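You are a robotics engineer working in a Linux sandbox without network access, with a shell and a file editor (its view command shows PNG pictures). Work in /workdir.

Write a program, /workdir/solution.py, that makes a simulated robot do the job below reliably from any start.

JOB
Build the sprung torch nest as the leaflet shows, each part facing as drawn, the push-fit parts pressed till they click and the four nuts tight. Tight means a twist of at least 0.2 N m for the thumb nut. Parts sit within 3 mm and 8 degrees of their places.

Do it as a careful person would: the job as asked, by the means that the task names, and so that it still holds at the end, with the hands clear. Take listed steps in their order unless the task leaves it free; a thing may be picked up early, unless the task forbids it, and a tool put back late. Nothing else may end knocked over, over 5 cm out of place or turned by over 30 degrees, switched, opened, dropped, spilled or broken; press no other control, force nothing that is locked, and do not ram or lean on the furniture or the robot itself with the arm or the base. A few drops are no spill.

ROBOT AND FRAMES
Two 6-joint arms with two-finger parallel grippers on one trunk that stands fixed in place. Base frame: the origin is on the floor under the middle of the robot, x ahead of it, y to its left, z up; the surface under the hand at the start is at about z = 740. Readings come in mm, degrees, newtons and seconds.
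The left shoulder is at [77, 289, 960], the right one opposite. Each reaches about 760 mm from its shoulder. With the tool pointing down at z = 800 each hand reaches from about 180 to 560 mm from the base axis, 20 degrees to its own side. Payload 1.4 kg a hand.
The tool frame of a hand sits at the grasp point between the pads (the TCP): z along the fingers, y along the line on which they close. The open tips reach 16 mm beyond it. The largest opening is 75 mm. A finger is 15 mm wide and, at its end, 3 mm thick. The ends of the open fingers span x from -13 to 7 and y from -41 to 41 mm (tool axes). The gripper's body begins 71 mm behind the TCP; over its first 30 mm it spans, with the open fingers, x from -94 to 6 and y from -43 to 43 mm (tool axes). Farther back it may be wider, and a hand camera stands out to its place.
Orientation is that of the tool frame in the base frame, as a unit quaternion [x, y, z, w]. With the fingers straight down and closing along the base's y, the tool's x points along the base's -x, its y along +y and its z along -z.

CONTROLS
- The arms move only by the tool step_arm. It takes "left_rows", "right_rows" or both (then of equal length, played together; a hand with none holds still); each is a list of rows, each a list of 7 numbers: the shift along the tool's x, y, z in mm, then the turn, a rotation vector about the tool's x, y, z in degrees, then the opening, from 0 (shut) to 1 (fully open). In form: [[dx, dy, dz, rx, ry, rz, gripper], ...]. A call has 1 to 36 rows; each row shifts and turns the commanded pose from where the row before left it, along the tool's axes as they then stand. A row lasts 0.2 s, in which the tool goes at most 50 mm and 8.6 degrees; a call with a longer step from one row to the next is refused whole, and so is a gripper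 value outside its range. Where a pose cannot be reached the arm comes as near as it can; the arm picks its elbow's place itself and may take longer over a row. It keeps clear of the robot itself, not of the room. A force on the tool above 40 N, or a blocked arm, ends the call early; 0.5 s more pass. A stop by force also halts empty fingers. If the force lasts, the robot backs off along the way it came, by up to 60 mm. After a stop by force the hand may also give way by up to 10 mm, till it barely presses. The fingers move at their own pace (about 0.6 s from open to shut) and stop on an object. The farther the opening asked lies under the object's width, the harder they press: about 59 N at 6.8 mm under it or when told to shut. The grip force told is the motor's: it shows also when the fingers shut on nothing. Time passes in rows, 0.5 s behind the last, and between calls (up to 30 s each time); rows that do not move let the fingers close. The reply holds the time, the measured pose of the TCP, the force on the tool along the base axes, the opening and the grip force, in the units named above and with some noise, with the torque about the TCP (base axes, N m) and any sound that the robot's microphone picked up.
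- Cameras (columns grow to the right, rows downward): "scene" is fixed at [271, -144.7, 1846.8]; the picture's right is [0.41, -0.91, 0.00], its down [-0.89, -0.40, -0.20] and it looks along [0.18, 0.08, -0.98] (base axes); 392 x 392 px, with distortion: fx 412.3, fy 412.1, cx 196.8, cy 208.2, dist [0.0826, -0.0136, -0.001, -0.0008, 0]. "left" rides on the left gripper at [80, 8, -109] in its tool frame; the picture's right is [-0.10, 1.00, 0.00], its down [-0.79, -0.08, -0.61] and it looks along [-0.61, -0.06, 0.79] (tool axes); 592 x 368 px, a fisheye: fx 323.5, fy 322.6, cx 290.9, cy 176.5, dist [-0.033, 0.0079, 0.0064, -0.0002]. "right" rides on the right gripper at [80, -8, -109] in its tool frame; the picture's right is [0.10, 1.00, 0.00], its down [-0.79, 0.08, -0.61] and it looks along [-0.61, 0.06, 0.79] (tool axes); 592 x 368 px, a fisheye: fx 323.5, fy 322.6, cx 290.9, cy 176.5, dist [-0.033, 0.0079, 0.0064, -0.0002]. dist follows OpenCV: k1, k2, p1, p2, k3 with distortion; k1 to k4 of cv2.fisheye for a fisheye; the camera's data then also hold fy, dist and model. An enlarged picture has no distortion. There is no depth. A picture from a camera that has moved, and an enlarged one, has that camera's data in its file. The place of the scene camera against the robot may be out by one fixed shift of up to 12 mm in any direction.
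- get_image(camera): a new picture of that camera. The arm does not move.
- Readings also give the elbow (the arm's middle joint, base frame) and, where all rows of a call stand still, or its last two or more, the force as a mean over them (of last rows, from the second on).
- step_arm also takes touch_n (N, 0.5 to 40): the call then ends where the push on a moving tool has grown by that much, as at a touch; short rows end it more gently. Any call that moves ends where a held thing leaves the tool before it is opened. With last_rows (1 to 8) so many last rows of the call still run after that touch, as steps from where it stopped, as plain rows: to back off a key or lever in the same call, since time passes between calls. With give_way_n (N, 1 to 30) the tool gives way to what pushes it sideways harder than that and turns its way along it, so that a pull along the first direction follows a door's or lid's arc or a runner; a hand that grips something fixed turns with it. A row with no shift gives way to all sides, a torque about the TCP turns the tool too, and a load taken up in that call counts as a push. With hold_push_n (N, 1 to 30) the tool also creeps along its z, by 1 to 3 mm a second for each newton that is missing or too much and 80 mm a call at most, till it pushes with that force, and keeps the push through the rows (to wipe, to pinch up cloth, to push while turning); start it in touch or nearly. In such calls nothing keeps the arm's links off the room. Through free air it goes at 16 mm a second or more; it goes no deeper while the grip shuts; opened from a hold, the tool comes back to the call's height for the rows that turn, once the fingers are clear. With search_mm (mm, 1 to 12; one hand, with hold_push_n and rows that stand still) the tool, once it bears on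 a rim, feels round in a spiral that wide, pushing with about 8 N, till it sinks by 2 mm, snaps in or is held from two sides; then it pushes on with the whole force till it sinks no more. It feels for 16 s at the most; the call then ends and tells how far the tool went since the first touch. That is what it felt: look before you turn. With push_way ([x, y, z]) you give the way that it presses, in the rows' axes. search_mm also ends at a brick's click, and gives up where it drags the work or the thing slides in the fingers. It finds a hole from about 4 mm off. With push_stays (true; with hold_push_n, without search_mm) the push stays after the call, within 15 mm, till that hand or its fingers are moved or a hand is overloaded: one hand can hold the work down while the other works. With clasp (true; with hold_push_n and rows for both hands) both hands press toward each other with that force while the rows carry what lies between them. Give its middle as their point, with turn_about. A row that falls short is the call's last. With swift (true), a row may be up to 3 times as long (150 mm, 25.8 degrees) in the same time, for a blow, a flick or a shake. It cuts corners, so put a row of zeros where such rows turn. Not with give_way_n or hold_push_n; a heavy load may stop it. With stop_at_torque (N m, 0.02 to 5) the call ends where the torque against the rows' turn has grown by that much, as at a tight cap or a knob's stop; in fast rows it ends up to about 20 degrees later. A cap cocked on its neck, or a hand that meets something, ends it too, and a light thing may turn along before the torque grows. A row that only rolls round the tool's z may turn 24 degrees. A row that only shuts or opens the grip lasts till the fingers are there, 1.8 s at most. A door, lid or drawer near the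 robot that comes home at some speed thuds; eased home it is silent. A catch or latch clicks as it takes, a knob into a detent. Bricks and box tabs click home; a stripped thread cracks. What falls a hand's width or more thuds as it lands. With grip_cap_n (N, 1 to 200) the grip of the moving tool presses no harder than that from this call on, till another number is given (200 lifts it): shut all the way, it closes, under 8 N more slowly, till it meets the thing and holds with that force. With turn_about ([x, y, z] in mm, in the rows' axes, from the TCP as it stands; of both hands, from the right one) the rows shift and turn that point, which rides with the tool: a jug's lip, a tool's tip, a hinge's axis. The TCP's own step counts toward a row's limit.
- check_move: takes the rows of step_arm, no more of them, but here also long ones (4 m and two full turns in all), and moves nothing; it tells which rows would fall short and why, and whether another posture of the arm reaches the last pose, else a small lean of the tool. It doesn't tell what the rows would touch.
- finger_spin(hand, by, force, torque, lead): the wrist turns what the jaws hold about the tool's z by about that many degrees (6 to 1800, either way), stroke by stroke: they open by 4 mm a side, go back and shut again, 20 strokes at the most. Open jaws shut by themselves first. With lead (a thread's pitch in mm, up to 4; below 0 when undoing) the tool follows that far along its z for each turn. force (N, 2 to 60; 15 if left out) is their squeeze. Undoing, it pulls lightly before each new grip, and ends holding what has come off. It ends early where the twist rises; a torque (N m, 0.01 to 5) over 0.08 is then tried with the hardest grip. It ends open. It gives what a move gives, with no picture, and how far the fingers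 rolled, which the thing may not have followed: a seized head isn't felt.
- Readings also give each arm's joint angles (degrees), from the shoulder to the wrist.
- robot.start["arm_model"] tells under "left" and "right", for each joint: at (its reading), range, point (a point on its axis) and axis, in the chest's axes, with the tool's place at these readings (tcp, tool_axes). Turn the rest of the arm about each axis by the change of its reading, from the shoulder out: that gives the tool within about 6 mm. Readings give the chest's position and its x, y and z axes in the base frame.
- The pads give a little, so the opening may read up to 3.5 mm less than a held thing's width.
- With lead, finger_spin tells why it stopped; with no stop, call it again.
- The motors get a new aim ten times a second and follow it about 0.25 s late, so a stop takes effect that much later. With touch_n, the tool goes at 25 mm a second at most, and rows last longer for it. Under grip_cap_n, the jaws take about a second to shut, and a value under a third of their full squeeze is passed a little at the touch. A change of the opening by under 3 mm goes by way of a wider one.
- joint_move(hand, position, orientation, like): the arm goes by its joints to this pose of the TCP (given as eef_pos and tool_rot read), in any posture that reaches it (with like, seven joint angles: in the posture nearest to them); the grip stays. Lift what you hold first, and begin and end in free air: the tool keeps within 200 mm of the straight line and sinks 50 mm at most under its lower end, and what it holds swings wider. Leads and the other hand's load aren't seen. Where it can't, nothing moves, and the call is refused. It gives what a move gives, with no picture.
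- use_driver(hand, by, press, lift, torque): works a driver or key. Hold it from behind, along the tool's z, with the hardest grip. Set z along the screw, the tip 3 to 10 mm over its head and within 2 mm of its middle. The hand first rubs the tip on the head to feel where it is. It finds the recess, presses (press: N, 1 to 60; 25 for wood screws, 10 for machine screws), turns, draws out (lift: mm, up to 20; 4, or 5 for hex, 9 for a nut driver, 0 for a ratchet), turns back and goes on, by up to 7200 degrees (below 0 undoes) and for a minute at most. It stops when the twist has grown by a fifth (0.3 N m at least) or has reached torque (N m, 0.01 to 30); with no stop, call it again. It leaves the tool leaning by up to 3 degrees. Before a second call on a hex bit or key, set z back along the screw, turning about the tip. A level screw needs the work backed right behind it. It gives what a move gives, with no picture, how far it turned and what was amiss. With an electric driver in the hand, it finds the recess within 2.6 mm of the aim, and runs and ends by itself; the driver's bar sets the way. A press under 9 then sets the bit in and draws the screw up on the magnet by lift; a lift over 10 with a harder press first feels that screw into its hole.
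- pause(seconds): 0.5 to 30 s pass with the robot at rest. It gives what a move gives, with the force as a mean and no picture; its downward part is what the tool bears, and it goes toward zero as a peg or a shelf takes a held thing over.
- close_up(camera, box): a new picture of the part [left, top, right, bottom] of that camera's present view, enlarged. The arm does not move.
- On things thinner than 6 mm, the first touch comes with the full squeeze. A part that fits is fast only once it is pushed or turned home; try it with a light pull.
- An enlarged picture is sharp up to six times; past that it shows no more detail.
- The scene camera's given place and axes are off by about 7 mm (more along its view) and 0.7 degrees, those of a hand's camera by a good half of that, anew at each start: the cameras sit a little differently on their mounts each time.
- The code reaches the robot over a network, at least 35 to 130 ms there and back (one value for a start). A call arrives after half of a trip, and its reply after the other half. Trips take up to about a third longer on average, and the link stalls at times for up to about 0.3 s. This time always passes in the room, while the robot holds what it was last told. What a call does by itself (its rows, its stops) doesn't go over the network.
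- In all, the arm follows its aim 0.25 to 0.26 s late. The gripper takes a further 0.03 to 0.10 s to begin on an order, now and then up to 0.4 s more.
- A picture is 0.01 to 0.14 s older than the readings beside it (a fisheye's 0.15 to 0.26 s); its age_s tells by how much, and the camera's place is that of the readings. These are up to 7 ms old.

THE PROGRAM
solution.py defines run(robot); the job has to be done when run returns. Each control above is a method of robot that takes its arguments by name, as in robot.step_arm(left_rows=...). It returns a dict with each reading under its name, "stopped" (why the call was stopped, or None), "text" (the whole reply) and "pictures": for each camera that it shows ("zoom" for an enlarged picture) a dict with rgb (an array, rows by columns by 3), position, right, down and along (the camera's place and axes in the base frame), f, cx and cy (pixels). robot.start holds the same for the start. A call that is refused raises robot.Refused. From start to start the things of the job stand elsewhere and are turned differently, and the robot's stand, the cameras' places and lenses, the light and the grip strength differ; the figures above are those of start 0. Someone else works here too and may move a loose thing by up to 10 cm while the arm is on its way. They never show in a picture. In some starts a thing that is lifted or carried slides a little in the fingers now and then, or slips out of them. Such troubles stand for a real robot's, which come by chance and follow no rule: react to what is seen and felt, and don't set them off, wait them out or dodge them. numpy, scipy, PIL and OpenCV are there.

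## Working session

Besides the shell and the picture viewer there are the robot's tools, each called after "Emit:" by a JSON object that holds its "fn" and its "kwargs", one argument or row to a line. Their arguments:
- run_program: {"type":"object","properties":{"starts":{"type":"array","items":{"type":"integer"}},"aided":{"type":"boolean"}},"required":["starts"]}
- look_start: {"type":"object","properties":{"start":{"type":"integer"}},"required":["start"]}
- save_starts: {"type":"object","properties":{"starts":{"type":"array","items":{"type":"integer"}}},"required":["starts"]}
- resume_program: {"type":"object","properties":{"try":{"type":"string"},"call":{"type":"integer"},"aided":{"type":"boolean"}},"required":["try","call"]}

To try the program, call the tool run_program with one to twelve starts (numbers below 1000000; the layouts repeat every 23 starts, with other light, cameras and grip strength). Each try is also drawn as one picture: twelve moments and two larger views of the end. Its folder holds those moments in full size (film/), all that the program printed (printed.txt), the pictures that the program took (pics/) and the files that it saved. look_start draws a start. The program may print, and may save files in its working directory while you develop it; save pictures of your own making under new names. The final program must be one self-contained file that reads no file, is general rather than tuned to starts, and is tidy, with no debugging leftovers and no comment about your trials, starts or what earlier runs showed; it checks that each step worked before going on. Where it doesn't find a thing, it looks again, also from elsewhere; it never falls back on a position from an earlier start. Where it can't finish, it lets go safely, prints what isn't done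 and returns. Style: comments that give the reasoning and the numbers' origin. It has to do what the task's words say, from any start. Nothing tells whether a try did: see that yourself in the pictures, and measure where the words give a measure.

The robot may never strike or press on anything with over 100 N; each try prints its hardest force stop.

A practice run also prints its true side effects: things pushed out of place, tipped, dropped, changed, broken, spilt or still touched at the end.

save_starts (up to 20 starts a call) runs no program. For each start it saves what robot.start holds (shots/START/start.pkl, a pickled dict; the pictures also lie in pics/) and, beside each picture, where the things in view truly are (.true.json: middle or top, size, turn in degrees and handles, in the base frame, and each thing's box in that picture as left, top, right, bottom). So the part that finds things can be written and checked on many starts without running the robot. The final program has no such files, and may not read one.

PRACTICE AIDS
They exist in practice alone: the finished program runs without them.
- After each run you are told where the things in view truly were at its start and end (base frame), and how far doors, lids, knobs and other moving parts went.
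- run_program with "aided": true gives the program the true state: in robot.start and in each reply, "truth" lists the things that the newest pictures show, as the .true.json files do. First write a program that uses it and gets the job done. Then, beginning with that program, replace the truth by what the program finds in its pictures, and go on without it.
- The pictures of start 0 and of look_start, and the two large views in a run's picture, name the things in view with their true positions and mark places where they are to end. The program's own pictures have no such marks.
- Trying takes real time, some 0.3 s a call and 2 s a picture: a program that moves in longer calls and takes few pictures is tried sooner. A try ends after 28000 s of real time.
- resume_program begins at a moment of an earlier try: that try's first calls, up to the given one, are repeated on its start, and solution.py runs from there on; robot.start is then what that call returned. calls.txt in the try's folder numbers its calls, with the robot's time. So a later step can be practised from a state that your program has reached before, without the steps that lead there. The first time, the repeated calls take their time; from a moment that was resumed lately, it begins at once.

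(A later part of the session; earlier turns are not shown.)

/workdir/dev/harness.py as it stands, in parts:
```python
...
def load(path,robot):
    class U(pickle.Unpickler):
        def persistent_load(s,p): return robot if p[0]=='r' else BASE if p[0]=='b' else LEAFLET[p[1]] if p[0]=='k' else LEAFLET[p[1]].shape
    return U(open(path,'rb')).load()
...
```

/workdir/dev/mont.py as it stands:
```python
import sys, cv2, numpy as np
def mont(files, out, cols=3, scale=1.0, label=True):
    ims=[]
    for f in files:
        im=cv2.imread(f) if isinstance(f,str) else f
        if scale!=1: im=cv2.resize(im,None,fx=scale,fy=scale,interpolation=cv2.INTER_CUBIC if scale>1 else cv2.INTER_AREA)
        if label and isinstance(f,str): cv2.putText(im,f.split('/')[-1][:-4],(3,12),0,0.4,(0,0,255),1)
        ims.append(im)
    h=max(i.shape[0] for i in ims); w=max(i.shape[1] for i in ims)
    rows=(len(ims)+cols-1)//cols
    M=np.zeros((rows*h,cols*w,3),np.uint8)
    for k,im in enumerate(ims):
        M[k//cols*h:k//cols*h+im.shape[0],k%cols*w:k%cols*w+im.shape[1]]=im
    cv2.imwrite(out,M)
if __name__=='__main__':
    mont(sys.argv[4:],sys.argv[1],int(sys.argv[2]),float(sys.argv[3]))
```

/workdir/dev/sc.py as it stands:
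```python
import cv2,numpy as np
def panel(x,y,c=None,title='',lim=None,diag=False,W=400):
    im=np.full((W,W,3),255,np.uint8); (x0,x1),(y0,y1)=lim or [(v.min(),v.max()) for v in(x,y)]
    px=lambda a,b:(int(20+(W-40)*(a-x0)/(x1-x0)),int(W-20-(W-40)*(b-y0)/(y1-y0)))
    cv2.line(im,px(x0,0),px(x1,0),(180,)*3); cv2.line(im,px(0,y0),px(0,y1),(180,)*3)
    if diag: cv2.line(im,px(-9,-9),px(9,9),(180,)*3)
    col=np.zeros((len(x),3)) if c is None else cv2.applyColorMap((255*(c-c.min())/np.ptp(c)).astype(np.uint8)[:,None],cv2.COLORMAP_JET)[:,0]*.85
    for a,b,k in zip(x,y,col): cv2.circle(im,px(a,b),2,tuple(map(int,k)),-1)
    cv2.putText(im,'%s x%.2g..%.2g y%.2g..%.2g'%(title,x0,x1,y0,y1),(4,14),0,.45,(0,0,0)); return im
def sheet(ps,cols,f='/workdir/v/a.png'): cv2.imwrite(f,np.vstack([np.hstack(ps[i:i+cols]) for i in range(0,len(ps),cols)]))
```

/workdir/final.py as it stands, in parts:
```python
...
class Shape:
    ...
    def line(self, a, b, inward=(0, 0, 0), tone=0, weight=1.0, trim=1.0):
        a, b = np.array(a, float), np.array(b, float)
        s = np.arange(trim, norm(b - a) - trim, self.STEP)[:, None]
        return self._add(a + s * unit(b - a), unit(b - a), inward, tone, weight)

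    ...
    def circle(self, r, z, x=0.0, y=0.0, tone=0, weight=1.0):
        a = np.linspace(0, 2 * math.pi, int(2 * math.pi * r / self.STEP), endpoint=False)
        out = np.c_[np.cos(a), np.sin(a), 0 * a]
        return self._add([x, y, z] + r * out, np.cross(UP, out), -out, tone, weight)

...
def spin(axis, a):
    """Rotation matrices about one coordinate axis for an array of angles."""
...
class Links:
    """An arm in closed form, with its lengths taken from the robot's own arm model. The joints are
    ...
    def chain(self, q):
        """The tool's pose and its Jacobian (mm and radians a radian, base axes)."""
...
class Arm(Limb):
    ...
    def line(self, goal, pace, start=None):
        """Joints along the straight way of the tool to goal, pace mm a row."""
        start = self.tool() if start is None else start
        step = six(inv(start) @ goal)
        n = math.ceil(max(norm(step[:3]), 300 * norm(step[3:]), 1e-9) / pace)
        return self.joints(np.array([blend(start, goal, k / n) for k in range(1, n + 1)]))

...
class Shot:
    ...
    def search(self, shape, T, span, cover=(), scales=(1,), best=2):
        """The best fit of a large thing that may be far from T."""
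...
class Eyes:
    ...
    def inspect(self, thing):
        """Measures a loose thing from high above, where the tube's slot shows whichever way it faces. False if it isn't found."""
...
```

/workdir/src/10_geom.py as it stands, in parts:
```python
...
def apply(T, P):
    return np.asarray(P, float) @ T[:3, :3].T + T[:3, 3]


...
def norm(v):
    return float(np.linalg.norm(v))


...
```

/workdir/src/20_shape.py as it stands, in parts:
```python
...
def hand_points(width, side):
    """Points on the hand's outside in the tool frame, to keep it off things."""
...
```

```bash
cd /workdir; cat src/25_parts.py; cat src/10_geom.py; cat dev/harness.py; cat dev/full.py; cat dev/core.py; cat dev/build.py
```

```text
# ---------------------------------------------------------------- the kit

# Sizes in mm, measured on enlarged pictures of the parts. A part's frame lies in the middle of its
# underside, with the nest's axes: x to the right as seen from the front label, y to the back.
DECK, POST_TOP, PIN_TOP, POCKET_TOP = 17.7, 78.0, 29.7, 24.65
POSTS, PINS = rect(86, 34), [(-52, 0), (52, 0)]
SPRING_LENGTH, PLATE_THICKNESS, TUBE_TOP = 30.0, 8.0, 112.0
PLATE_WEIGHT = 4.3                  # N: 160 cubic cm of aluminium; the other parts weigh too little to matter


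def socket(s, hx, hy, floor, top):
    """Adds a bright oblong wall that stands on a dark floor."""
    s.block(-hx, hx, -hy, hy, floor, top).loop(rect(hx, hy), top, weight=1.5)
    for x, y in rect(hx, hy):
        s.line((x, y, floor), (x, y, top))
    return s.loop(rect(hx, hy), floor, tone=1, inward=(0, 0, 1))


def base_shape():
    outline = rect(109.7, 51.7)             # 220 by 104 with rounded edges, on feet
    s = Shape().block(-109.7, 109.7, -51.7, 51.7, 1.7, DECK - 0.4).loop(outline, DECK - 0.4, trim=3)
    s.loop(outline, 1.7, tone=-1, inward=(0, 0, 1), trim=3, weight=0.5)
    for x, y in outline:
        s.line((x, y, 1.7), (x, y, DECK), trim=2, weight=0.5)
    for x, y in POSTS:                      # the thread begins at 59.5
        s.drum(4, DECK, 60, x, y).drum(3.85, 60, POST_TOP - 2.5, x, y, weight=0.5).circle(2.96, POST_TOP, x, y, weight=3)
        s.circle(4, DECK, x, y).circle(3.9, 59.5, x, y, weight=2)
    for x, y in PINS:
        s.drum(3, DECK, PIN_TOP - 1.2, x, y).circle(2.2, PIN_TOP, x, y).circle(3, DECK, x, y)
    return socket(s, 17.27, 10.32, DECK, POCKET_TOP)


def plate_shape():
    t = PLATE_THICKNESS
    s = Shape().block(-100, -22, -48, 48, 0, t).block(22, 100, -48, 48, 0, t).block(-22, 22, -26, 26, 0, t)
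    half = [(-100, -48), (-22, -48), (-22, -26), (22, -26), (22, -48), (100, -48)]
    rim = half + [(-x, -y) for x, y in half]
    s.loop(rim, t, trim=3, weight=0.7).loop(rim, 0, trim=3, weight=0.5)
    for x, y in POSTS:
        s.circle(6.3, t, x, y, weight=0.5)
    for x, r, top in ((-52, 16.64, 21), (52, 22.45, 15.05)):
        s.drum(r, t, top - 1.6, x).circle(r - 0.8, top, x, tone=1).circle(r, t, x, tone=1)
    return socket(s, 16.8, 23.35, t, 13.95)


def switch_shape():
    s = Shape().casing(14, 7, 18).roller(3.12, 11, 26, -3, 3, weight=2)
    return s.block(-14, 9, -2.5, 2.5, 21.5, 22.6).loop(rect(11.5, 2.5, -2.5), 22.6)


def sensor_shape():
    return Shape().casing(13.5, 20.3, 16.8).roller(4.8, 0, 11.5, -28.7, -20.3).circle(1.87, 17.6, -8.95, -15.2, weight=2)


def buffer_shape():
    return Shape().drum(9, 0.6, 23.8).circle(8, 25, weight=0.7).circle(9, 1).circle(3.2, 25, weight=2)


def spring_shape():
    s = Shape().drum(9.5, 0, SPRING_LENGTH, weight=0.3).circle(9.5, 0.3)
    return s.circle(9.45, SPRING_LENGTH).circle(4.8, SPRING_LENGTH, weight=2)


def bush_shape():
    s = Shape().drum(11, 8, 15.2).drum(5.95, 1.2, 8, weight=0.5)
    return s.circle(10.5, 16).circle(11, 8).circle(4.22, 15.55).circle(4.8, 0, weight=0.5)


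def nut_shape():
    s = Shape().drum(13.2, 6, 14.3).drum(8, 0.3, 5.4)
    return s.circle(12.46, 15).circle(12.9, 5.4).circle(8, 0).circle(4.36, 15, weight=2)


def ring_shape():
    return Shape().sleeve(22.6, 28, 18).circle(28, 18).circle(28, 0).circle(24.47, 18).circle(22.8, 1.4, weight=0.5)


def tube_shape():
    return Shape().sleeve(17.6, 20.9, TUBE_TOP, weight=0.5).circle(20.9, TUBE_TOP).circle(20.9, 0).circle(17.6, TUBE_TOP)


# The first eleven tilts suit any carry. The others go with a grasp high up on the part, which only
# fetches it from far out or from behind the nest, where a degree decides whether the camera clears.
TILTS = np.array([-10, 0, 10, 18, 25, 30, 35, 40, 45, 50, 53, 35, 38, 41, 44, 47, 50, 52, 54, 56, 60, 70, 80])
FETCH = np.arange(len(TILTS))[:, None] > 10
HEADINGS = np.arange(0, 360, 10)
PINCH = np.array([2.0, 0, 13])          # this point of the tool lies on a held part's axis


def grasp(low, heading, tilt):
    """The tool's pose in a part's frame, with the lowest corner of a fingertip at the height low."""
    R = attitude(heading, tilt)
    drop = -((np.array([[7, 0, 16], [-6.5, 0, 16]]) - PINCH) @ R.T)[:, 2].min()
    return pose(UP * (low + drop) - R @ PINCH, R)


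class Kind:
    """A sort of part.
    hue: its colour's direction from the bench's in degrees (see likeness), None for white.
    spots, level: where the leaflet puts it, in the base's frame.
    depth: how far above that level it first meets its post or socket.
    width: between the pads; one number for a round part, else two, for a grasp across its x and its y.
    lows: how far the fingertips stay above its underside, to clear the socket's rim, and when fetching.
    faced: whether the leaflet says which way it faces."""

    def __init__(self, name, shape, hue, spots, level, depth, width, lows, faced=False, clicks=False):
        self.name, self.shape, self.hue, self.depth = name, shape, hue, depth
        self.faced, self.clicks = faced, clicks
        self.seats = [pose((x, y, level)) for x, y in spots]
        self.round = np.isscalar(width)
        self.widths = np.array([width if self.round else np.nan if h % 90 else width[int(h % 180 == 0)] for h in HEADINGS], float)
        self.unsure = np.zeros(len(HEADINGS))       # a cost for the headings of grasps that hold less well
        self.grasps = np.array([[grasp(lows[int(fetch)], h, t) for h in HEADINGS] for t, fetch in zip(TILTS, FETCH[:, 0])])
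        skin = np.vstack(shape.skins)
        self.radius, self.height = np.hypot(skin[:, 0], skin[:, 1]).max(), skin[:, 2].max()


MIDDLE, RESTING = [(0, 0)], DECK + SPRING_LENGTH
UPPER_DECK = RESTING + PLATE_THICKNESS
BASE = base_shape()
SWITCH = Kind("limit switch", switch_shape(), -155, MIDDLE, DECK, POCKET_TOP - DECK, (28, 14), (11, 12.5), faced=True, clicks=True)
BUFFER = Kind("stop buffer", buffer_shape(), -50, PINS, DECK, PIN_TOP - DECK, 18, (8, 17), clicks=True)
RED = Kind("red spring", spring_shape(), 0, [p for p in POSTS if p[0] < 0], DECK, POST_TOP - DECK, 19, (10, 22))
BLUE = Kind("blue spring", spring_shape(), 115, [p for p in POSTS if p[0] > 0], DECK, POST_TOP - DECK, 19, (10, 22))
PLATE = Kind("plate", plate_shape(), None, MIDDLE, RESTING, POST_TOP - RESTING, (33.4, 47), (8.3, 8.3), faced=True)
BUSH = Kind("guide bush", bush_shape(), None, POSTS, RESTING, POST_TOP - RESTING, 22, (9.3, 10.5))
NUT = Kind("thumb nut", nut_shape(), -73, POSTS, POST_TOP - 6, 6, 26, (6, 9.5))       # as it sits before the thread takes it
SENSOR = Kind("sensor", sensor_shape(), -83, MIDDLE, UPPER_DECK, 6, (27, 49), (10.5, 12), faced=True, clicks=True)
SENSOR.grasps[:, HEADINGS % 180 == 0, 1, 3] -= 4.2         # lengthwise, one pad bears on the connector's end
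SENSOR.unsure = PLATE.unsure = 3 * (HEADINGS % 180 == 0)
RING = Kind("ring", ring_shape(), 174, [(52, 0)], UPPER_DECK, 7, 56, (8, 12), clicks=True)
# Held at half height, the tube's foot shows in the picture.
TUBE = Kind("tube", tube_shape(), None, [(-52, 0)], UPPER_DECK, 13, 42, (52, 80), faced=True, clicks=True)
LEAFLET = [SWITCH, BUFFER, RED, BLUE, PLATE, BUSH, NUT, SENSOR, RING, TUBE]      # the order of its steps
NUT_HOME, PITCH = RESTING + 16, 1.25         # the nut ends on its bush; M8 thread
import copy
import itertools
import math
from contextlib import suppress

import cv2
import numpy as np
from scipy.spatial import ConvexHull
from scipy.spatial.transform import Rotation

cv2.setNumThreads(1)

TABLE = 740.0                       # height of the bench, from the task
UP = np.array([0.0, 0.0, 1.0])


# ---------------------------------------------------------------- poses (4 x 4, mm)

def turn(v):
    """Rotation matrix of a rotation vector in radians."""
    return cv2.Rodrigues(np.asarray(v, float))[0]


def unturn(R):
    """Rotation vector in radians of a rotation matrix."""
    return Rotation.from_matrix(R[:3, :3]).as_rotvec()


def pose(p=(0, 0, 0), R=None, yaw=0.0):
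    T = np.eye(4)
    T[:3, :3] = turn(UP * math.radians(yaw)) if R is None else R
    T[:3, 3] = p
    return T


def inv(T):
    return pose(-T[:3, :3].T @ T[:3, 3], T[:3, :3].T)


def apply(T, P):
    return np.asarray(P, float) @ T[:3, :3].T + T[:3, 3]


def nudge(x):
    """Pose of six numbers: a shift, then a rotation vector."""
    return pose(x[:3], turn(x[3:]))


def six(T):
    return np.r_[T[:3, 3], unturn(T)]


def shifted(T, d):
    return pose(T[:3, 3] + d, T[:3, :3])


def yaw_of(T):
    return math.degrees(math.atan2(T[1, 0], T[0, 0]))


def lean_of(T):
    return math.degrees(math.acos(np.clip(T[2, 2], -1, 1)))


def wrap(a, period=360.0):
    return (a + period / 2) % period - period / 2


def unit(v):
    return v / np.maximum(np.linalg.norm(v, axis=-1, keepdims=True), 1e-9)


def norm(v):
    return float(np.linalg.norm(v))


def attitude(heading, tilt):
    """Tool axes with the closing line level: the camera looks toward heading, and the
    fingers swing from straight down by tilt toward that heading (degrees)."""
    return turn(UP * math.radians(heading)) @ turn([0, -math.radians(tilt), 0]) @ np.diag([-1.0, 1, -1])
from core import *
import core,time,io,traceback
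class Spy:
    def __init__(s,robot,n=0): s.r=robot; s.start=robot.start; s.n=n; s.last=robot.start; s.f=open('texts.txt','w',buffering=1)
    def __getattr__(s,k):
        def call(**a):
            s.n+=1; r=getattr(s.r,k)(**a); s.last=r; core.STATE['t']=r.get('time',core.STATE['t']); core.STATE['n']=s.n
            s.f.write('#%d %s %s\n%s\n'%(s.n,k,{x:(len(v) if x.endswith('rows') else v) for x,v in a.items()},r['text'])); return r
        return call
GLOB={id(k):('k',i) for i,k in enumerate(LEAFLET)}; GLOB.update({id(k.shape):('s',i) for i,k in enumerate(LEAFLET)}); GLOB[id(BASE)]=('b',0)
def save(job,name):
    class P(pickle.Pickler):
        def persistent_id(s,o): return ('r',0) if isinstance(o,Spy) else GLOB.get(id(o))
    with open('ck_%04d_%s.pkl'%(job.robot.n,name.replace(' ','_')),'wb') as f: P(f).dump(job)
def load(path,robot):
    class U(pickle.Unpickler):
        def persistent_load(s,p): return robot if p[0]=='r' else BASE if p[0]=='b' else LEAFLET[p[1]] if p[0]=='k' else LEAFLET[p[1]].shape
    return U(open(path,'rb')).load()
def begin(robot,resume=None):
    sys.stdout=open('out.txt','w',buffering=1); core.STATE['show']=True
    if resume:
        f=glob.glob('/workdir/runs/%s/ck_%04d_*.pkl'%resume)[0]; job=load(f,Spy(robot,resume[1])); fresh=Job.__new__(Job)
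        b=job.bench; job.__dict__.setdefault('last_seen',None)
        if 'members' not in b.__dict__:
            b.nest,b.members=BASE,[]
            for t in b.things: t.home=t.clicked=False; t.lead=0; t.staged=0
            for t in b.things:
                if t.fitted and (t.kind is not NUT or t.tight):
                    if t.kind is NUT: t.T[2,3]=NUT_HOME
                    b.settle(t)
        return job
    return Job(Spy(robot))
def todo(job):
    for kind in LEAFLET:
        for seat in kind.seats:
            t=job.bench.seated(kind,seat)
            if t is None or not t.home: yield kind,seat
def truth(job,*names):
    r=job.robot.get_image(camera='scene')
    return [(t['name'],t['centre'],t['yaw'],t.get('tilt')) for t in r.get('truth',[]) if any(n in t['name'] for n in names)]
import sys; sys.path.insert(0,'/workdir/dev')
from harness import *
def run(robot):
    job=begin(robot); kind=SWITCH
    try:
        job.eyes.survey(); save(job,'survey')
        for kind,seat in todo(job):
            if os.path.exists('/workdir/abort'): break
            job.install(kind,seat); save(job,kind.name)
    except Trouble: traceback.print_exc(file=sys.stdout)
    except Exception:
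        traceback.print_exc(file=sys.stdout)
        if kind in (SWITCH,BUFFER): open('/workdir/abort','w')
    try: job.recover(False)
    except Exception: traceback.print_exc(file=sys.stdout)
    log('END',job.left_to_do())
import glob,os,pickle,sys
_d=os.path.dirname(os.path.abspath(__file__))
for _f in sorted(glob.glob(_d+'/../src/*.py')):
    exec(compile(open(_f).read(),_f,'exec'))
from mont import mont
np.set_printoptions(precision=2,suppress=True,linewidth=170)
def draw(view,items,scale=1,crop=None,flip=True):
    im=np.clip(view.rgb[:,:,::-1],0,255).astype(np.uint8).copy()
    if scale!=1: im=cv2.resize(im,None,fx=scale,fy=scale,interpolation=cv2.INTER_CUBIC)
    for it in items:
        sh,T=it[:2]; cover=it[2] if len(it)>2 else ()
        _,u,n,_,_=view.trace(sh,T,cover,300)
        for x,y in np.round((u+.5)*scale-.5).astype(int): im[y,x]=(255,0,255)
    return im[::-1,::-1].copy() if flip else im
import time as _time
STATE=dict(t=0,n=0,k=0,show=False,t0=_time.time())
def log(*a): print('[%d %.0fs r%.0f c%.0f]'%(STATE['n'],STATE['t'],_time.time()-STATE['t0'],_time.process_time()),*a)
def mmdeg(T): x=six(T); return np.r_[x[:3],np.degrees(x[3:])].round(1)
def describe(arm,T):
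    z=T[:3,2]; y=T[:3,1]; h=math.degrees(math.atan2(-y[0],y[1])); t=math.degrees(math.atan2(z[0]*math.cos(math.radians(h))+z[1]*math.sin(math.radians(h)),-z[2]))
    return '(%.0f,%.0f) h%.0f t%.0f q%s'%(T[0,3],T[1,3],h,t,np.degrees(arm.joints(T[None])[0]).round().astype(int))
def show(name,view,items,data=None):
    if not STATE['show']: return
    os.makedirs('dbg',exist_ok=True); base='dbg/%04d_%s'%(STATE['n'],name)
    cv2.imwrite(base+'.jpg',draw(view,items),[1,85])
    if data is not None: pickle.dump(data,open(base+'.pkl','wb'))
def spy(job,tw):
    if not STATE.get('spy') or tw<0.14: return ''
    r=job.robot.get_image(camera='scene'); 
    return [(t['centre'],t['yaw']) for t in r.get('truth',[]) if 'nut' in t['name'] and t['centre'][2]>790 or 'base' in t['name']]
import glob
head='''"""Builds the sprung torch nest.

The hand cameras find the kit, and edge models of the parts give their poses. The arms' readings are some
millimetres and degrees off, so the nest base, a known shape on a level bench, serves to calibrate them.
Each part is carried to its seat (by way of a free spot if it has to be turned or to change hands), measured
in the fingers against the nest, felt into its mouth and pressed home. The nuts are turned by strokes
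till the twist rises. Lengths are in mm, forces in N.
"""
'''
parts=[''.join(l for l in open(f) if not l.rstrip().endswith('#D')).strip('\n') for f in sorted(glob.glob('/workdir/src/*.py'))]
open('/workdir/final.py','w').write(head+'\n\n\n'.join(parts)+'\n')
```

```bash
cd /workdir; cat solution.py | head -60; python3 - <<'E'
import pickle,re,collections
d=pickle.load(open('runs/043_start46/probe.pkl','rb'))
print(len(d))
c=collections.Counter()
for s,p,t in d: c[re.sub(r'[-\d.]+','#',t)[:200]]+=1
for k,v in c.most_common(12): print(v,repr(k))
for s,p,t in d[:3]: print(s,t)
E
```

```text
import sys; sys.path.insert(0,'/workdir/dev')
from harness import *
def run(robot):
    job=begin(robot); rng=np.random.default_rng(int(abs(robot.start['left_eef_pos'][0])*10)); R=job.robot
    for a in job.arms: a.glide(a.line(parking(a.side),25))
    part=os.getcwd().endswith('46')
    if part:
        out=[]
        for arm,N in((job.arms[1],330),(job.arms[0],70)):
            s=1 if arm.side=='left' else -1; k=0
            while k<N:
                T=pose((rng.uniform(190,330),s*rng.uniform(-200,400),rng.uniform(750,900)),attitude(rng.uniform(0,360),rng.uniform(-10,55)))
                q=arm.joints(T[None])[0]
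                if Links.room(q)<0: continue
                k+=1; mid=arm.joints(pose((400,s*150,900),attitude(0,10))[None])[0]
                path=np.vstack([np.linspace(arm.aim,mid,4)[1:],np.linspace(mid,q,25)[1:]]); A=arm.links.chain(arm.aim)[0]; rows=[]
                for p in path:
                    B=arm.links.chain(p)[0]; x=six(inv(A)@B); A=B; rows.append([*x[:3].tolist(),*np.degrees(x[3:]).tolist(),0.7])
                try: t=R.check_move(**{arm.side+'_rows':rows})['text']
                except robot.Refused as e: t='REFUSED %s'%e
                out.append((arm.side,path,t))
        pickle.dump(out,open('probe.pkl','wb')); return
    arm=job.arms[1]; out=[]; send=arm.send
    def spy(aims,*a,**k):
        send(aims,*a,**k); r=arm.reply; out.append((np.array(aims),arm.q.copy(),r['right_wrist_force'],r['right_moment'],arm.trail.copy()))
    arm.send=spy
    for elbow in (22,35,70,22):
        T0=None
        for x in range(300,700,2):
            T=pose((x,-150,900),attitude(15,20)); q=arm.joints(T[None])[0]
            if np.degrees(q[2])<elbow: break
        print(x,np.degrees(q)); arm.glide(np.linspace(arm.q,q,16)[1:])
        for i in range(24):
            try:
                if i%4==3: arm.send([arm.aim]*3,[arm.opening]*3)
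                else: arm.trim(shifted(T,rng.normal(0,2,3)),apply(arm.tool(),PINCH))
            except Trouble as e: print(e)
    pickle.dump(out,open('defl.pkl','wb'))
400
325 'every row is in reach'
10 "right hand would fall short: row # (row #: the arm would meet the robot's body; short by # mm and # degrees; no clear posture reaches the last pose from here; it does with the tool turned by [#, #, #]"
6 "right hand would fall short: row #, #, # (row #: the arm would meet the robot's body; short by # mm and # degrees; no clear posture reaches the last pose from here; it does with the tool turned by [#,"
6 'right hand would fall short: row # (row #: the arm would meet the other arm; short by # mm and # degrees; no clear posture reaches the last pose from here; it does with the tool turned by [#, #, #] de'
5 "right hand would fall short: row #, # (row #: the arm would meet the robot's body; short by # mm and # degrees; no clear posture reaches the last pose from here; it does with the tool turned by [#, #,"
4 'right hand would fall short: row #, # (row #: the arm would meet the other arm; short by # mm and # degrees; no clear posture reaches the last pose from here; it does with the tool turned by [#, #, #]'
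3 "right hand would fall short: row #, #, #, # (row #: the arm would meet the robot's body; short by # mm and # degrees; no clear posture reaches the last pose from here)"
3 "right hand would fall short: row #, #, #, #, #, #, # (row #: the arm would meet the robot's body; short by # mm and # degrees; no clear posture reaches the last pose from here; it does with the tool t"
3 "right hand would fall short: row #, #, #, # (row #: the arm would meet the robot's body; short by # mm and # degrees; no clear posture reaches the last pose from here; it does with the tool turned by "
3 'right hand would fall short: row #, #, #, #, # (row #: the arm would meet the other arm; short by # mm and # degrees; another posture of the arm reaches the last pose)'
3 "left hand would fall short: row #, #, # (row #: the arm would meet the robot's body; short by # mm and # degrees; no clear posture reaches the last pose from here; it does with the tool turned by [#, "
3 "left hand would fall short: row # (row #: the arm would meet the robot's body; short by # mm and # degrees; no clear posture reaches the last pose from here; it does with the tool turned by [#, #, #] "
right every row is in reach
right every row is in reach
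right every row is in reach
```

```bash
cd /workdir/dev; cat > trunk.py <<'E'
from core import *
import re
d=pickle.load(open('/workdir/runs/043_start46/probe.pkl','rb'))
st=pickle.load(open(sorted(glob.glob('/workdir/shots/*/start.pkl'))[0],'rb'))
L={s:Links(st['arm_model'][s],np.array(st['chest position'])) for s in('left','right')}
print(L['right'].foot,L['right'].lengths,L['right'].tcp)
def pts(l,q):
    swivel=spin(2,q[0]); slopes=np.r_[math.pi/2,np.cumsum(q[1:4])]
    P=l.foot+np.cumsum(l.lengths[:,None]*np.c_[np.sin(slopes),np.zeros(4),np.cos(slopes)],0)@swivel.T
    T=l.chain(q)[0]
    return P,T
rows=[]
for s,p,t in d:
    m=re.search(r'row ([\d, ]+) \(row (\d+): ([^;]+);.*?short by ([\d.]+)',t)
    if t.startswith('every'): rows.append((s,p[-1],'ok',0)); continue
    if not m: print('??',t); continue
    k=int(m.group(2)); why=m.group(3)
    rows.append((s,p[k-1],why,float(m.group(4)),p[k-2]))
for r in rows:
    if r[2]!='ok':
        P,T=pts(L[r[0]],r[1]); sg=np.array([1,-1 if r[0]=='left' else 1,1])
        print(r[0][0],r[2][-12:],r[3],np.degrees(r[1]).round().astype(int),'elb',(P[1]*sg).round().astype(int),'wp',(P[2]*sg).round().astype(int),'w',(P[3]*sg).round().astype(int),'tcp',(T[:3,3]*sg).round().astype(int),'cam',(apply(T,[80,0,-109])*sg).round().astype(int))
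pickle.dump(rows,open('/tmp/trunk.pkl','wb'))
E
python3 trunk.py
```

```text
[  60.  -300.   959.9] [ 20.04 264.01 252.16  73.95] [ 44.07   0.06 166.34]
r robot's body 4.0 [ 45  25 120  18  22  50] elb [ 153 -207 1199] wp [ 255 -104  993] w [270 -89 922] tcp [306 -95 754] cam [186 -78 815]
r robot's body 4.0 [59 22 92 73 -1  4] elb [ 122 -198 1205] wp [ 240   -1 1101] w [ 235   -9 1028] tcp [198 -62 868] cam [ 160 -115  987]
r robot's body 6.0 [ 48   6 127  58  27 111] elb [  91 -265 1223] wp [ 215 -127 1052] w [ 206 -136  979] tcp [ 226 -172  812] cam [167 -65 869]
r robot's body 7.0 [ 65  37  91  52   0 -30] elb [ 136 -140 1172] wp [ 221   40 1017] w [221  40 943] tcp [225  -4 777] cam [231 -83 886]
r robot's body 4.0 [ 68  37  81  62  -7 -86] elb [ 127 -136 1172] wp [ 212   71 1055] w [212  71 981] tcp [234  59 811] cam [317  19 910]
r robot's body 6.0 [ 68  46  70  62   0 -27] elb [ 138 -107 1145] wp [ 223  104 1035] w [224 107 961] tcp [230  69 794] cam [237 -15 900]
r robot's body 10.0 [67 25 87 60  1  5] elb [ 111 -177 1199] wp [ 200   38 1103] w [ 204   48 1030] tcp [195  29 859] cam [152 -55 956]
r robot's body 12.0 [ 69  49  74  34 -10 -23] elb [ 138  -93 1131] wp [212 103 991] w [222 129 923] tcp [219 156 753] cam [228  39 820]
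r robot's body 7.0 [ 49  24 102  58 -51 -94] elb [ 144 -205 1201] wp [ 280  -51 1055] w [277 -55 981] tcp [198   9 842] cam [303 -76 849]
r robot's body 8.0 [59 36 88 61 25 85] elb [ 151 -151 1174] wp [ 260   27 1032] w [256  21 958] tcp [271 -11 790] cam [170  50 856]
r he other arm 9.0 [61 50 44 82 27 71] elb [ 170 -106 1129] wp [ 294  113 1112] w [ 297  118 1038] tcp [329  99 870] cam [212 130 931]
r robot's body 5.0 [ 53  29 102  46  23  71] elb [ 150 -182 1191] wp [ 267  -30 1026] w [269 -27 952] tcp [286 -46 782] cam [179  -2 852]
r robot's body 9.0 [ 61  29 105  44   8 -63] elb [ 131 -169 1190] wp [ 217  -12 1013] w [218 -10 940] tcp [265 -54 780] cam [ 295 -114  897]
r robot's body 14.0 [75 34 81 30  2  2] elb [ 104 -139 1179] wp [ 165   82 1075] w [ 177  124 1015] tcp [196 182 854] cam [156  60 896]
r he other arm 17.0 [63 51 44 84 11 86] elb [ 164 -100 1126] wp [ 279  123 1103] w [ 279  123 1029] tcp [268 129 858] cam [178 168 950]
r he other arm 15.0 [ 62  59  43  77 -16 -78] elb [ 174  -81 1095] wp [ 288  138 1042] w [288 138 968] tcp [282 133 796] cam [366  69 879]
r robot's body 12.0 [ 69  34 105  -8  14  12] elb [ 120 -142 1178] wp [178  10 986] w [198  62 937] tcp [261 139 796] cam [175  35 805]
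r he other arm 16.0 [62 53 34 98 -5 45] elb [ 168  -95 1118] wp [ 286  127 1132] w [ 283  122 1058] tcp [223 104 898] cam [ 159   84 1016]
r robot's body 8.0 [ 70   6 123  52  44  89] elb [  77 -254 1222] wp [ 144  -71 1062] w [143 -73 988] tcp [ 221 -105  838] cam [ 96 -59 860]
r robot's body 11.0 [ 59  26 110  44   0 -27] elb [ 130 -184 1197] wp [ 220  -32 1018] w [221 -31 944] tcp [220 -74 777] cam [ 213 -154  885]
r robot's body 4.0 [ 63  33  86  73  48 101] elb [ 133 -155 1182] wp [ 233   42 1060] w [226  28 988] tcp [299 -35 845] cam [188  42 857]
r robot's body 7.0 [ 54  20 111  40  31  58] elb [ 126 -210 1208] wp [ 238  -57 1042] w [245 -48 969] tcp [289 -79 805] cam [167 -53 857]
r robot's body 9.0 [ 43  14 123  49  29  95] elb [ 120 -243 1216] wp [ 246 -126 1032] w [ 240 -131  959] tcp [ 259 -172  793] cam [185 -73 848]
r he other arm 3.0 [ 60  52  39  93   4 -39] elb [ 174 -101 1121] wp [ 298  118 1117] w [ 296  114 1043] tcp [308  56 881] cam [319 -13 997]
r robot's body 9.0 [ 62  24 108  14  33  36] elb [ 119 -187 1201] wp [ 206  -22 1031] w [225  13 969] tcp [311  29 821] cam [181  -4 840]
r robot's body 5.0 [58 29 99 35 26 47] elb [ 137 -176 1192] wp [ 244   -6 1039] w [256  13 969] tcp [305   9 804] cam [180  -1 856]
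r he other arm 17.0 [57 60 29 81  9 39] elb [ 197  -92 1091] wp [ 336  118 1096] w [ 343  129 1023] tcp [339 128 851] cam [240  98 939]
r robot's body 10.0 [ 74  47  62  73   8 -74] elb [ 119  -95 1139] wp [ 184  135 1057] w [183 132 983] tcp [241  96 825] cam [295  63 945]
r robot's body 18.0 [ 67  46  70  59 -11 -63] elb [ 142 -106 1143] wp [ 230  103 1034] w [233 110 961] tcp [237 105 789] cam [304  28 878]
r robot's body 8.0 [ 61  34  90  52 -13 -68] elb [ 141 -151 1178] wp [ 240   32 1036] w [243  37 962] tcp [243  31 790] cam [311 -46 877]
r robot's body 12.0 [ 55  23 113  46   2 -15] elb [ 131 -197 1202] wp [ 231  -53 1021] w [229 -55 947] tcp [ 215 -105  783] cam [ 187 -175  895]
r he other arm 12.0 [58 60 25 96  0 14] elb [ 192  -89 1091] wp [ 325  125 1111] w [ 323  123 1037] tcp [288  89 872] cam [233  35 984]
r he other arm 7.0 [ 58  52  42  77 -13 -46] elb [ 181 -106 1121] wp [ 315  108 1104] w [ 321  118 1031] tcp [313 120 859] cam [345  18 941]
r robot's body 9.0 [ 47   6 128  43  -9 -69] elb [  91 -267 1223] wp [ 216 -132 1050] w [ 219 -128  976] tcp [ 226 -142  805] cam [ 269 -229  899]
r he other arm 13.0 [61 49 52 63 34 55] elb [ 166 -107 1132] wp [ 285  109 1081] w [ 294  127 1009] tcp [359 112 851] cam [229 116 889]
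r he other arm 6.0 [63 42 59 60 36 54] elb [ 151 -125 1156] wp [ 265   95 1108] w [ 276  116 1038] tcp [349 108 882] cam [218 107 915]
r robot's body 4.0 [ 58  26 105  36  17  47] elb [ 132 -186 1198] wp [ 234  -24 1033] w [243 -10 961] tcp [262 -12 790] cam [149 -28 863]
r robot's body 8.0 [ 53  22 109  55  33  82] elb [ 131 -205 1205] wp [ 245  -51 1041] w [241 -57 968] tcp [ 271 -108  806] cam [166 -37 855]
r he other arm 19.0 [ 63  47  48  75  -9 -36] elb [ 158 -111 1140] wp [ 273  113 1117] w [ 278  124 1044] tcp [274 119 872] cam [294  18 960]
r he other arm 14.0 [62 50 44 83  2 45] elb [ 165 -103 1128] wp [ 284  119 1109] w [ 285  121 1035] tcp [253 112 866] cam [170  86 970]
r robot's body 15.0 [ 70  53  59  71   3 -34] elb [ 139  -82 1118] wp [ 218  137 1020] w [216 132 946] tcp [232  75 785] cam [249   7 901]
r he other arm 17.0 [62 58 46 65 -1 -6] elb [ 174  -83 1099] wp [ 288  133 1036] w [294 144 963] tcp [288 132 792] cam [252  40 884]
r he other arm 9.0 [63 49 54 68 12 48] elb [ 161 -105 1133] wp [ 274  113 1077] w [ 280  124 1004] tcp [281 122 832] cam [179  98 916]
r he other arm 18.0 [ 64  61  52  52 -32 -64] elb [ 169  -74 1088] wp [269 136 990] w [278 152 918] tcp [237 196 757] cam [324 102 800]
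r robot's body 5.0 [ 58  14 118  17  29  35] elb [ 104 -230 1216] wp [ 205  -71 1049] w [226 -38 986] tcp [303 -24 833] cam [175 -55 861]
r robot's body 5.0 [ 65  33  88  71  33 109] elb [ 127 -152 1182] wp [ 218   44 1053] w [211  30 981] tcp [252 -11 819] cam [156  73 863]
r robot's body 5.0 [ 45  20 123  20  29  55] elb [ 139 -222 1208] wp [ 245 -116 1005] w [ 260 -101  935] tcp [ 311 -120  771] cam [189 -86 819]
r robot's body 6.0 [ 55  -3 118  56  -5 -28] elb [  63 -295 1224] wp [ 194 -107 1117] w [ 200  -98 1044] tcp [ 198 -112  873] cam [ 188 -209  966]
r he other arm 5.0 [59 50 51 59  1  2] elb [ 175 -110 1130] wp [ 303  101 1080] w [ 316  122 1011] tcp [323 134 839] cam [262  41 915]
r robot's body 9.0 [64 35 83 53 41 72] elb [ 135 -145 1176] wp [ 232   54 1055] w [237  64 982] tcp [309  38 828] cam [181  67 857]
r he other arm 18.0 [62 48 58 49 11 23] elb [ 162 -108 1136] wp [ 275  106 1066] w [290 133 999] tcp [320 156 831] cam [223  83 891]
r robot's body 7.0 [ 48  15 123  34 -19 -62] elb [ 119 -235 1215] wp [ 232 -111 1028] w [ 239 -103  954] tcp [228 -90 783] cam [ 271 -195  858]
r he other arm 5.0 [ 58  53  32  91  -1 -27] elb [ 181 -102 1117] wp [ 313  112 1137] w [ 316  116 1063] tcp [315  84 894] cam [306  -3 997]
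r robot's body 5.0 [ 69  42  71  67   0 -21] elb [ 131 -117 1156] wp [ 216  100 1059] w [216 100 986] tcp [216  57 819] cam [216 -24 928]
r robot's body 5.0 [66 31 98 24  1  4] elb [ 124 -156 1185] wp [ 203   22 1024] w [216  52 958] tcp [231  83 790] cam [174 -23 851]
r robot's body 7.0 [63 37 82 50 35 63] elb [ 142 -141 1171] wp [ 243   56 1048] w [249  68 976] tcp [311  48 816] cam [183  64 856]
r robot's body 21.0 [ 70  46  66  43 -24 -41] elb [ 132 -104 1144] wp [ 213  116 1050] w [223 145 983] tcp [199 195 820] cam [255  81 866]
r he other arm 18.0 [ 62  62  43  64 -18 -55] elb [ 179  -78 1086] wp [ 294  138 1024] w [302 151 952] tcp [292 168 781] cam [347  68 854]
r he other arm 5.0 [66 48 48 91 33 93] elb [ 150 -103 1136] wp [ 254  126 1110] w [ 250  117 1037] tcp [292  77 875] cam [180 138 921]
r he other arm 7.0 [61 51 41 90 -3 52] elb [ 169 -103 1127] wp [ 290  117 1119] w [ 289  115 1045] tcp [236 106 881] cam [164  94 995]
l robot's body 10.0 [-68  49  74  56  -5  89] elb [ 141  -98 1135] wp [ 220  100 1000] w [221 102 926] tcp [275  84 764] cam [340  55 879]
l he other arm 10.0 [-62  46  48  74 -16 -49] elb [ 157 -116 1145] wp [ 275  107 1130] w [ 282  121 1058] tcp [297 121 886] cam [187 100 962]
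l robot's body 13.0 [-62  56  64  49  47  75] elb [ 171  -88 1108] wp [272 105 982] w [278 118 909] tcp [203 176 766] cam [310  93 778]
l robot's body 10.0 [-50  23 116  21 -14 -30] elb [ 139 -207 1203] wp [ 248  -79 1015] w [265 -59 946] tcp [294 -52 776] cam [181 -85 841]
l robot's body 12.0 [  7 -17 126  66  -1  -7] elb [   5 -293 1213] wp [ 241 -322 1127] w [ 246 -322 1053] tcp [ 215 -315  884] cam [ 130 -294  987]
l he other arm 19.0 [-66  56  47  79  -7  53] elb [ 159  -82 1107] wp [ 260  141 1047] w [259 139 973] tcp [297  86 814] cam [324  26 932]
l he other arm 4.0 [-63  43  60  59 -22 -47] elb [ 151 -123 1154] wp [ 263   95 1097] w [ 274  115 1026] tcp [313 120 859] cam [193  96 918]
l robot's body 11.0 [-61   1 129  29  -9 -22] elb [  71 -280 1224] wp [ 167 -110 1064] w [180 -87 995] tcp [201 -71 825] cam [ 108 -142  893]
l robot's body 8.0 [-69  50  67  59   2  23] elb [ 139  -93 1130] wp [ 219  119 1018] w [221 124 944] tcp [222  93 775] cam [225   5 877]
l he other arm 20.0 [-66  53  52  72  13  74] elb [ 155  -91 1120] wp [ 256  131 1055] w [257 135 981] tcp [261 130 809] cam [339  64 897]
l robot's body 14.0 [-65  36 109  -3 -27 -28] elb [ 135 -142 1174] wp [197  -9 968] w [217  32 911] tcp [297  70 763] cam [177  10 782]
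l robot's body 16.0 [-70  11 120   2   3   3] elb [  83 -236 1219] wp [ 149  -55 1056] w [ 167   -4 1006] tcp [192  86 861] cam [156 -44 876]
l robot's body 5.0 [-66  35  85  44 -31 -57] elb [ 130 -145 1177] wp [ 219   55 1052] w [227  73 981] tcp [285  70 819] cam [158  65 864]
l robot's body 4.0 [ -3 -18 125  66  -1 -11] elb [  -2 -303 1211] wp [ 239 -291 1138] w [ 248 -290 1065] tcp [ 225 -287  894] cam [ 133 -275  992]
l he other arm 8.0 [-65  57  51  68  13  73] elb [ 164  -83 1105] wp [ 267  134 1028] w [269 139 955] tcp [271 137 783] cam [348  67 869]
```

```bash
cd /workdir/dev; cat >> trunk.py <<'E'
print('-----')
def seg(a,b,c):
    t=np.clip((c-a)@(b-a)/((b-a)@(b-a)),0,1); return norm(a+t*(b-a)-c)
ok=[];bad=[];oth=[]
for s,p,t in d:
    sg=np.array([1,-1 if s=='left' else 1,1])
    m=re.search(r'row ([\d, ]+) \(row (\d+): ([^;]+);',t)
    k=int(m.group(2)) if m else 28
    for i in range(max(3,k-4),k):
        if i>=len(p): break
        P,T=pts(L[s],p[i]); f=(P*sg,T[:3,3]*sg,apply(T,[80,0,-109])*sg,np.degrees(p[i]),s)
        if i<k-1: ok.append(f)
        elif 'body' in m.group(3): bad.append(f)
        else: oth.append(f)
print(len(ok),len(bad),len(oth))
best=[]
for cx in range(-150,120,10):
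  for hy in range(0,160,20):
    def dist(f):
        P=f[0]; S=np.linspace(P[1],P[2],12)
        return np.hypot(S[:,0]-cx,np.maximum(np.abs(S[:,1])-hy,0)).min()
    a=np.array([dist(f) for f in ok]); b=np.array([dist(f) for f in bad if f[3][0]*(1 if f[4]=='right' else -1)>20])
    th=np.sort(b)[-2]; best.append(((a<th).sum(),cx,hy,round(th),round(b.max()),round(b.min())))
print(sorted(best)[:10])
E
python3 trunk.py | sed -n '/-----/,$p'
```

```text
-----
1200 49 26
[(np.int64(466), 0, 120, 172, 176, 106), (np.int64(469), 40, 140, 131, 131, 64), (np.int64(472), -10, 120, 181, 184, 116), (np.int64(473), 30, 140, 140, 141, 74), (np.int64(476), 50, 140, 123, 124, 54), (np.int64(477), 20, 140, 149, 151, 84), (np.int64(479), 60, 140, 114, 117, 44), (np.int64(494), 10, 120, 166, 167, 96), (np.int64(494), 70, 140, 106, 110, 34), (np.int64(507), -30, 100, 208, 212, 140)]
```

```bash
cd /workdir/dev; cat > trunk2.py <<'E'
from core import *
import re
from sc import panel,sheet
import inspect; print(inspect.getsource(panel)[:900]); print(inspect.getsource(sheet))
d=pickle.load(open('/workdir/runs/043_start46/probe.pkl','rb'))
st=pickle.load(open(sorted(glob.glob('/workdir/shots/*/start.pkl'))[0],'rb'))
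L={s:Links(st['arm_model'][s],np.array(st['chest position'])) for s in('left','right')}
def pts(l,q):
    swivel=spin(2,q[0]); slopes=np.r_[math.pi/2,np.cumsum(q[1:4])]
    P=l.foot+np.cumsum(l.lengths[:,None]*np.c_[np.sin(slopes),np.zeros(4),np.cos(slopes)],0)@swivel.T
    T=l.chain(q)[0]
    return np.vstack([P[1:],apply(T,[[0,0,0],[80,0,-109],[-44,0,-90],[-90,0,-90]])])
X=[];Y=[];Q=[]
for s,p,t in d:
    sg=np.array([1,-1 if s=='left' else 1,1])
    m=re.search(r'row ([\d, ]+) \(row (\d+): ([^;]+);',t)
    k=int(m.group(2)) if m else 28
    for i in range(max(3,k-6),min(k,len(p))):
        X.append(pts(L[s],p[i])*sg); Y.append(0 if i<k-1 else 1 if 'body' in m.group(3) else 2); Q.append(p[i])
X=np.array(X);Y=np.array(Y)
pickle.dump((X,Y,np.array(Q)),open('/tmp/tr.pkl','wb'))
names='elbow wp w tcp cam body back'.split()
for j,n in enumerate(names):
    print(n,[ (lo,int(X[(Y==0)&(np.abs(X[:,j,1])>=lo)&(np.abs(X[:,j,1])<lo+50),j,0].min(initial=999))) for lo in range(0,350,50)])
E
python3 trunk2.py
```

```text
def panel(x,y,c=None,title='',lim=None,diag=False,W=400):
    im=np.full((W,W,3),255,np.uint8); (x0,x1),(y0,y1)=lim or [(v.min(),v.max()) for v in(x,y)]
    px=lambda a,b:(int(20+(W-40)*(a-x0)/(x1-x0)),int(W-20-(W-40)*(b-y0)/(y1-y0)))
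    cv2.line(im,px(x0,0),px(x1,0),(180,)*3); cv2.line(im,px(0,y0),px(0,y1),(180,)*3)
    if diag: cv2.line(im,px(-9,-9),px(9,9),(180,)*3)
    col=np.zeros((len(x),3)) if c is None else cv2.applyColorMap((255*(c-c.min())/np.ptp(c)).astype(np.uint8)[:,None],cv2.COLORMAP_JET)[:,0]*.85
    for a,b,k in zip(x,y,col): cv2.circle(im,px(a,b),2,tuple(map(int,k)),-1)
    cv2.putText(im,'%s x%.2g..%.2g y%.2g..%.2g'%(title,x0,x1,y0,y1),(4,14),0,.45,(0,0,0)); return im

def sheet(ps,cols,f='/workdir/v/a.png'): cv2.imwrite(f,np.vstack([np.hstack(ps[i:i+cols]) for i in range(0,len(ps),cols)]))

elbow [(0, 999), (50, 125), (100, 109), (150, 106), (200, 78), (250, 1), (300, -42)]
wp [(0, 142), (50, 154), (100, 175), (150, 199), (200, 179), (250, 199), (300, 228)]
w [(0, 157), (50, 153), (100, 192), (150, 203), (200, 205), (250, 207), (300, 233)]
tcp [(0, 194), (50, 191), (100, 200), (150, 198), (200, 212), (250, 204), (300, 207)]
cam [(0, 94), (50, 101), (100, 114), (150, 108), (200, 137), (250, 138), (300, 159)]
body [(0, 187), (50, 201), (100, 199), (150, 207), (200, 207), (250, 199), (300, 237)]
back [(0, 148), (50, 179), (100, 169), (150, 197), (200, 186), (250, 255), (300, 208)]
```

```bash
cd /workdir/dev; cat > trunk3.py <<'E'
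from core import *
X,Y,Q=pickle.load(open('/tmp/tr.pkl','rb'))
names='elbow wp w tcp cam body back'.split()
ps=[]
for ax,lim in((2,(720,1240)),(1,(-350,250))):
  for j in (1,2,3,4):
    im=np.full((420,340,3),255,np.uint8)
    for x in range(100,400,50): cv2.line(im,(x-70,0),(x-70,420),(225,)*3); cv2.putText(im,str(x),(x-80,415),0,.35,(0,0,0))
    for v in range(lim[0]//50*50,lim[1],50):
        r=int(400-(v-lim[0])*400/(lim[1]-lim[0])); cv2.line(im,(0,r),(340,r),(225,)*3); cv2.putText(im,str(v),(0,r),0,.35,(0,0,0))
    for y,c,rad in((0,(0,170,0),1),(2,(255,0,0),2),(1,(0,0,255),3)):
        for p in X[Y==y][:,j]: cv2.circle(im,(int(p[0]-70),int(400-(p[ax]-lim[0])*400/(lim[1]-lim[0]))),rad,c,-1)
    cv2.putText(im,names[j]+' x-'+'xyz'[ax],(100,14),0,.5,(0,0,0)); ps.append(im)
cv2.imwrite('/workdir/v/a.png',np.vstack([np.hstack(ps[:4]),np.hstack(ps[4:])]))
E
python3 trunk3.py
```

```text
(no output)
```

View /workdir/v/a.png

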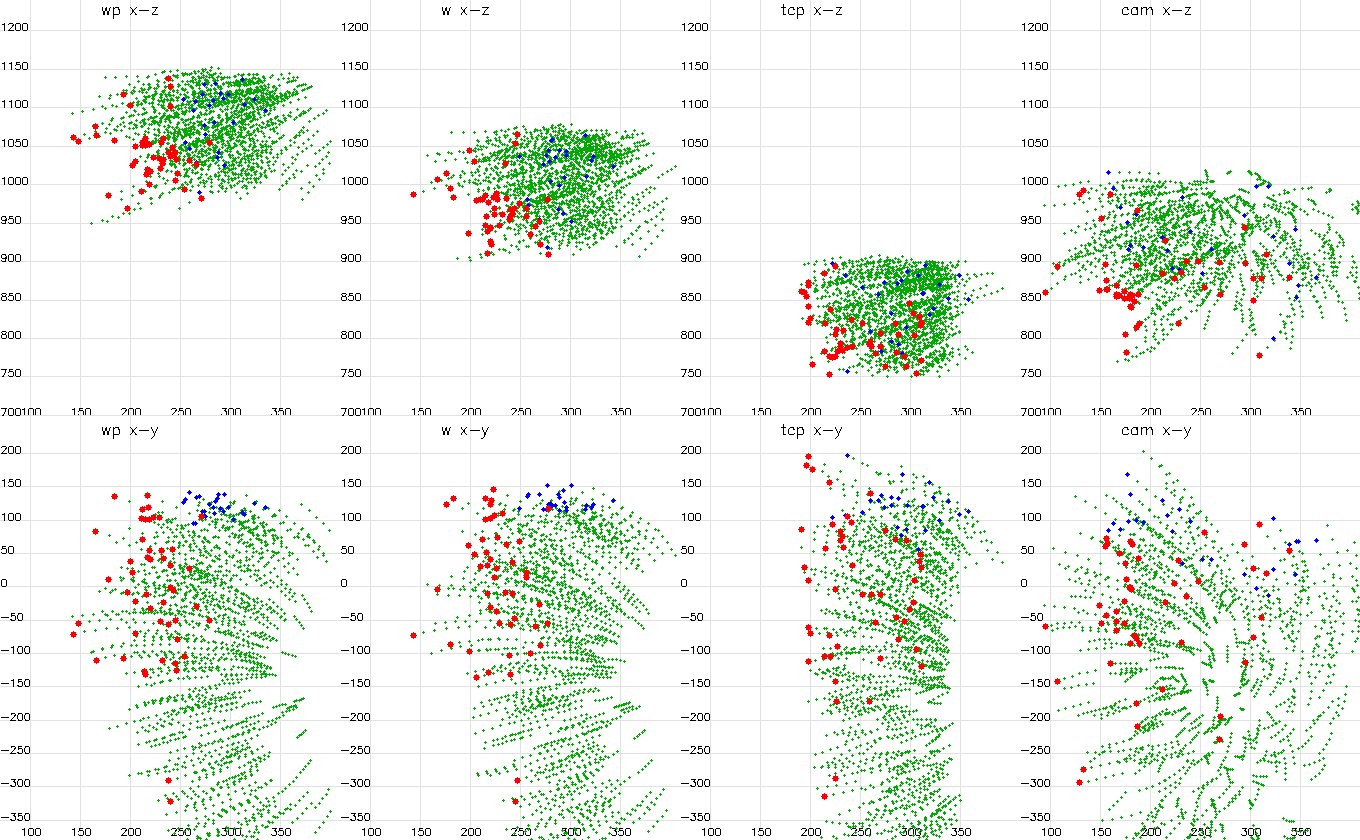

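```bash
cd /workdir/dev; grep -n "def hand_points" -A32 ../src/20_shape.py; cat > trunk4.py <<'E'
from core import *
X,Y,Q=pickle.load(open('/tmp/tr.pkl','rb'))
d=pickle.load(open('/workdir/runs/043_start46/probe.pkl','rb'))
st=pickle.load(open(sorted(glob.glob('/workdir/shots/*/start.pkl'))[0],'rb'))
L={s:Links(st['arm_model'][s],np.array(st['chest position'])) for s in('left','right')}
import re
Ts=[];S=[]
for s,p,t in d:
    m=re.search(r'row ([\d, ]+) \(row (\d+): ([^;]+);',t)
    k=int(m.group(2)) if m else 28
    for i in range(max(3,k-6),min(k,len(p))): Ts.append(L[s].chain(p[i])[0]); S.append(s)
P=np.array([apply(T,hand_points(52,s)[::3]) for T,s in zip(Ts,S)]).astype(np.float32)
print(P.shape)
res=[]
keep=(Y!=2)&(np.abs(X[:,2,1])<250)
for a in (60,100,140):
 for b in (40,70,100,130):
  for c in (760,790,820,850,880,910,940):
    D=np.sqrt(np.maximum(P[...,0]-a,0)**2+np.maximum(np.abs(P[...,1])-b,0)**2+np.maximum(P[...,2]-c,0)**2).min(1)
    bad=np.sort(D[keep&(Y==1)]); th=bad[-1]
    res.append((int((D[keep&(Y==0)]<th).sum()),a,b,c,round(float(th)),round(float(bad[-3])),round(float(np.median(bad)))))
for r in sorted(res)[:10]: print(r)
q=np.radians([64,31,104,17,-8,-13]); T=L['right'].chain(q)[0]; H=apply(T,hand_points(52,'right'))
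print(T[:3,3],apply(T,[80,0,-109]),apply(T,[-44,0,-166]),H[H[:,0].argmin()])
E
python3 trunk4.py
```

```text
139:def hand_points(width, side):
140-    """Points on the hand's outside in the tool frame, to keep it off things."""
141-    P = []
142-    for z in np.r_[16:-12:-4, -12:-65:-6.5]:
143-        back = np.interp(z, (-64, -48, -12, 16), (-92, -60, -29.5, -6.5))
144-        thick = np.interp(z, (-64, -48, -12, 16), (24, 22.2, 7.3, 2.5))
145-        P += [(x, s * (width / 2 + t), z) for x in np.linspace(7, back, 3 + int(-back / 12)) for s in (-1, 1)
146-              for t in np.linspace(0, thick, 2 + int(thick / 10))]
147-    across = np.linspace(-43, 43, 13)                       # the body, as the task gives it
148-    P += [(x, y, -71) for x in np.linspace(-94, 6, 9) for y in across]
149-    P += [(x, y, z) for x in (-94, 6) for y in across for z in (-81, -91, -101)]
150-    P += [(50 * math.cos(a) - 44, 50 * math.sin(a), z) for a in np.arange(12) * math.pi / 6 for z in range(-120, -290, -32)]
151-    # The camera is a box of 20 by 20 by 24 mm behind its lens, on a thin strut.
152-    y = 8 if side == "left" else -8
153-    P += [(80 + 0.79 * up + 0.61 * back, y + aside, 0.61 * up - 0.79 * back - 109) for up in (-10, 0, 10) for aside in (-11, 0, 11) for back in (0, 12, 24)]
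154-    P += [(x, y + aside, -113) for x in range(6, 80, 8) for aside in (-6, 6)]
155-    return np.array(P, np.float32)
(2075, 283, 3)
(90, 100, 130, 820, 84, 82, 73)
(101, 60, 130, 790, 132, 131, 120)
(102, 140, 130, 850, 41, 40, 30)
(122, 60, 130, 760, 149, 147, 134)
(127, 60, 100, 790, 135, 132, 120)
(132, 60, 130, 820, 121, 120, 111)
(148, 60, 100, 820, 126, 121, 112)
(151, 100, 130, 790, 105, 97, 85)
(157, 100, 100, 820, 92, 84, 74)
(157, 100, 130, 760, 122, 118, 104)
[227.3   73.56 775.78] [205.08 -47.25 832.28] [221.73  31.81 942.27] [ 163.65  -13.42 1042.65]
```

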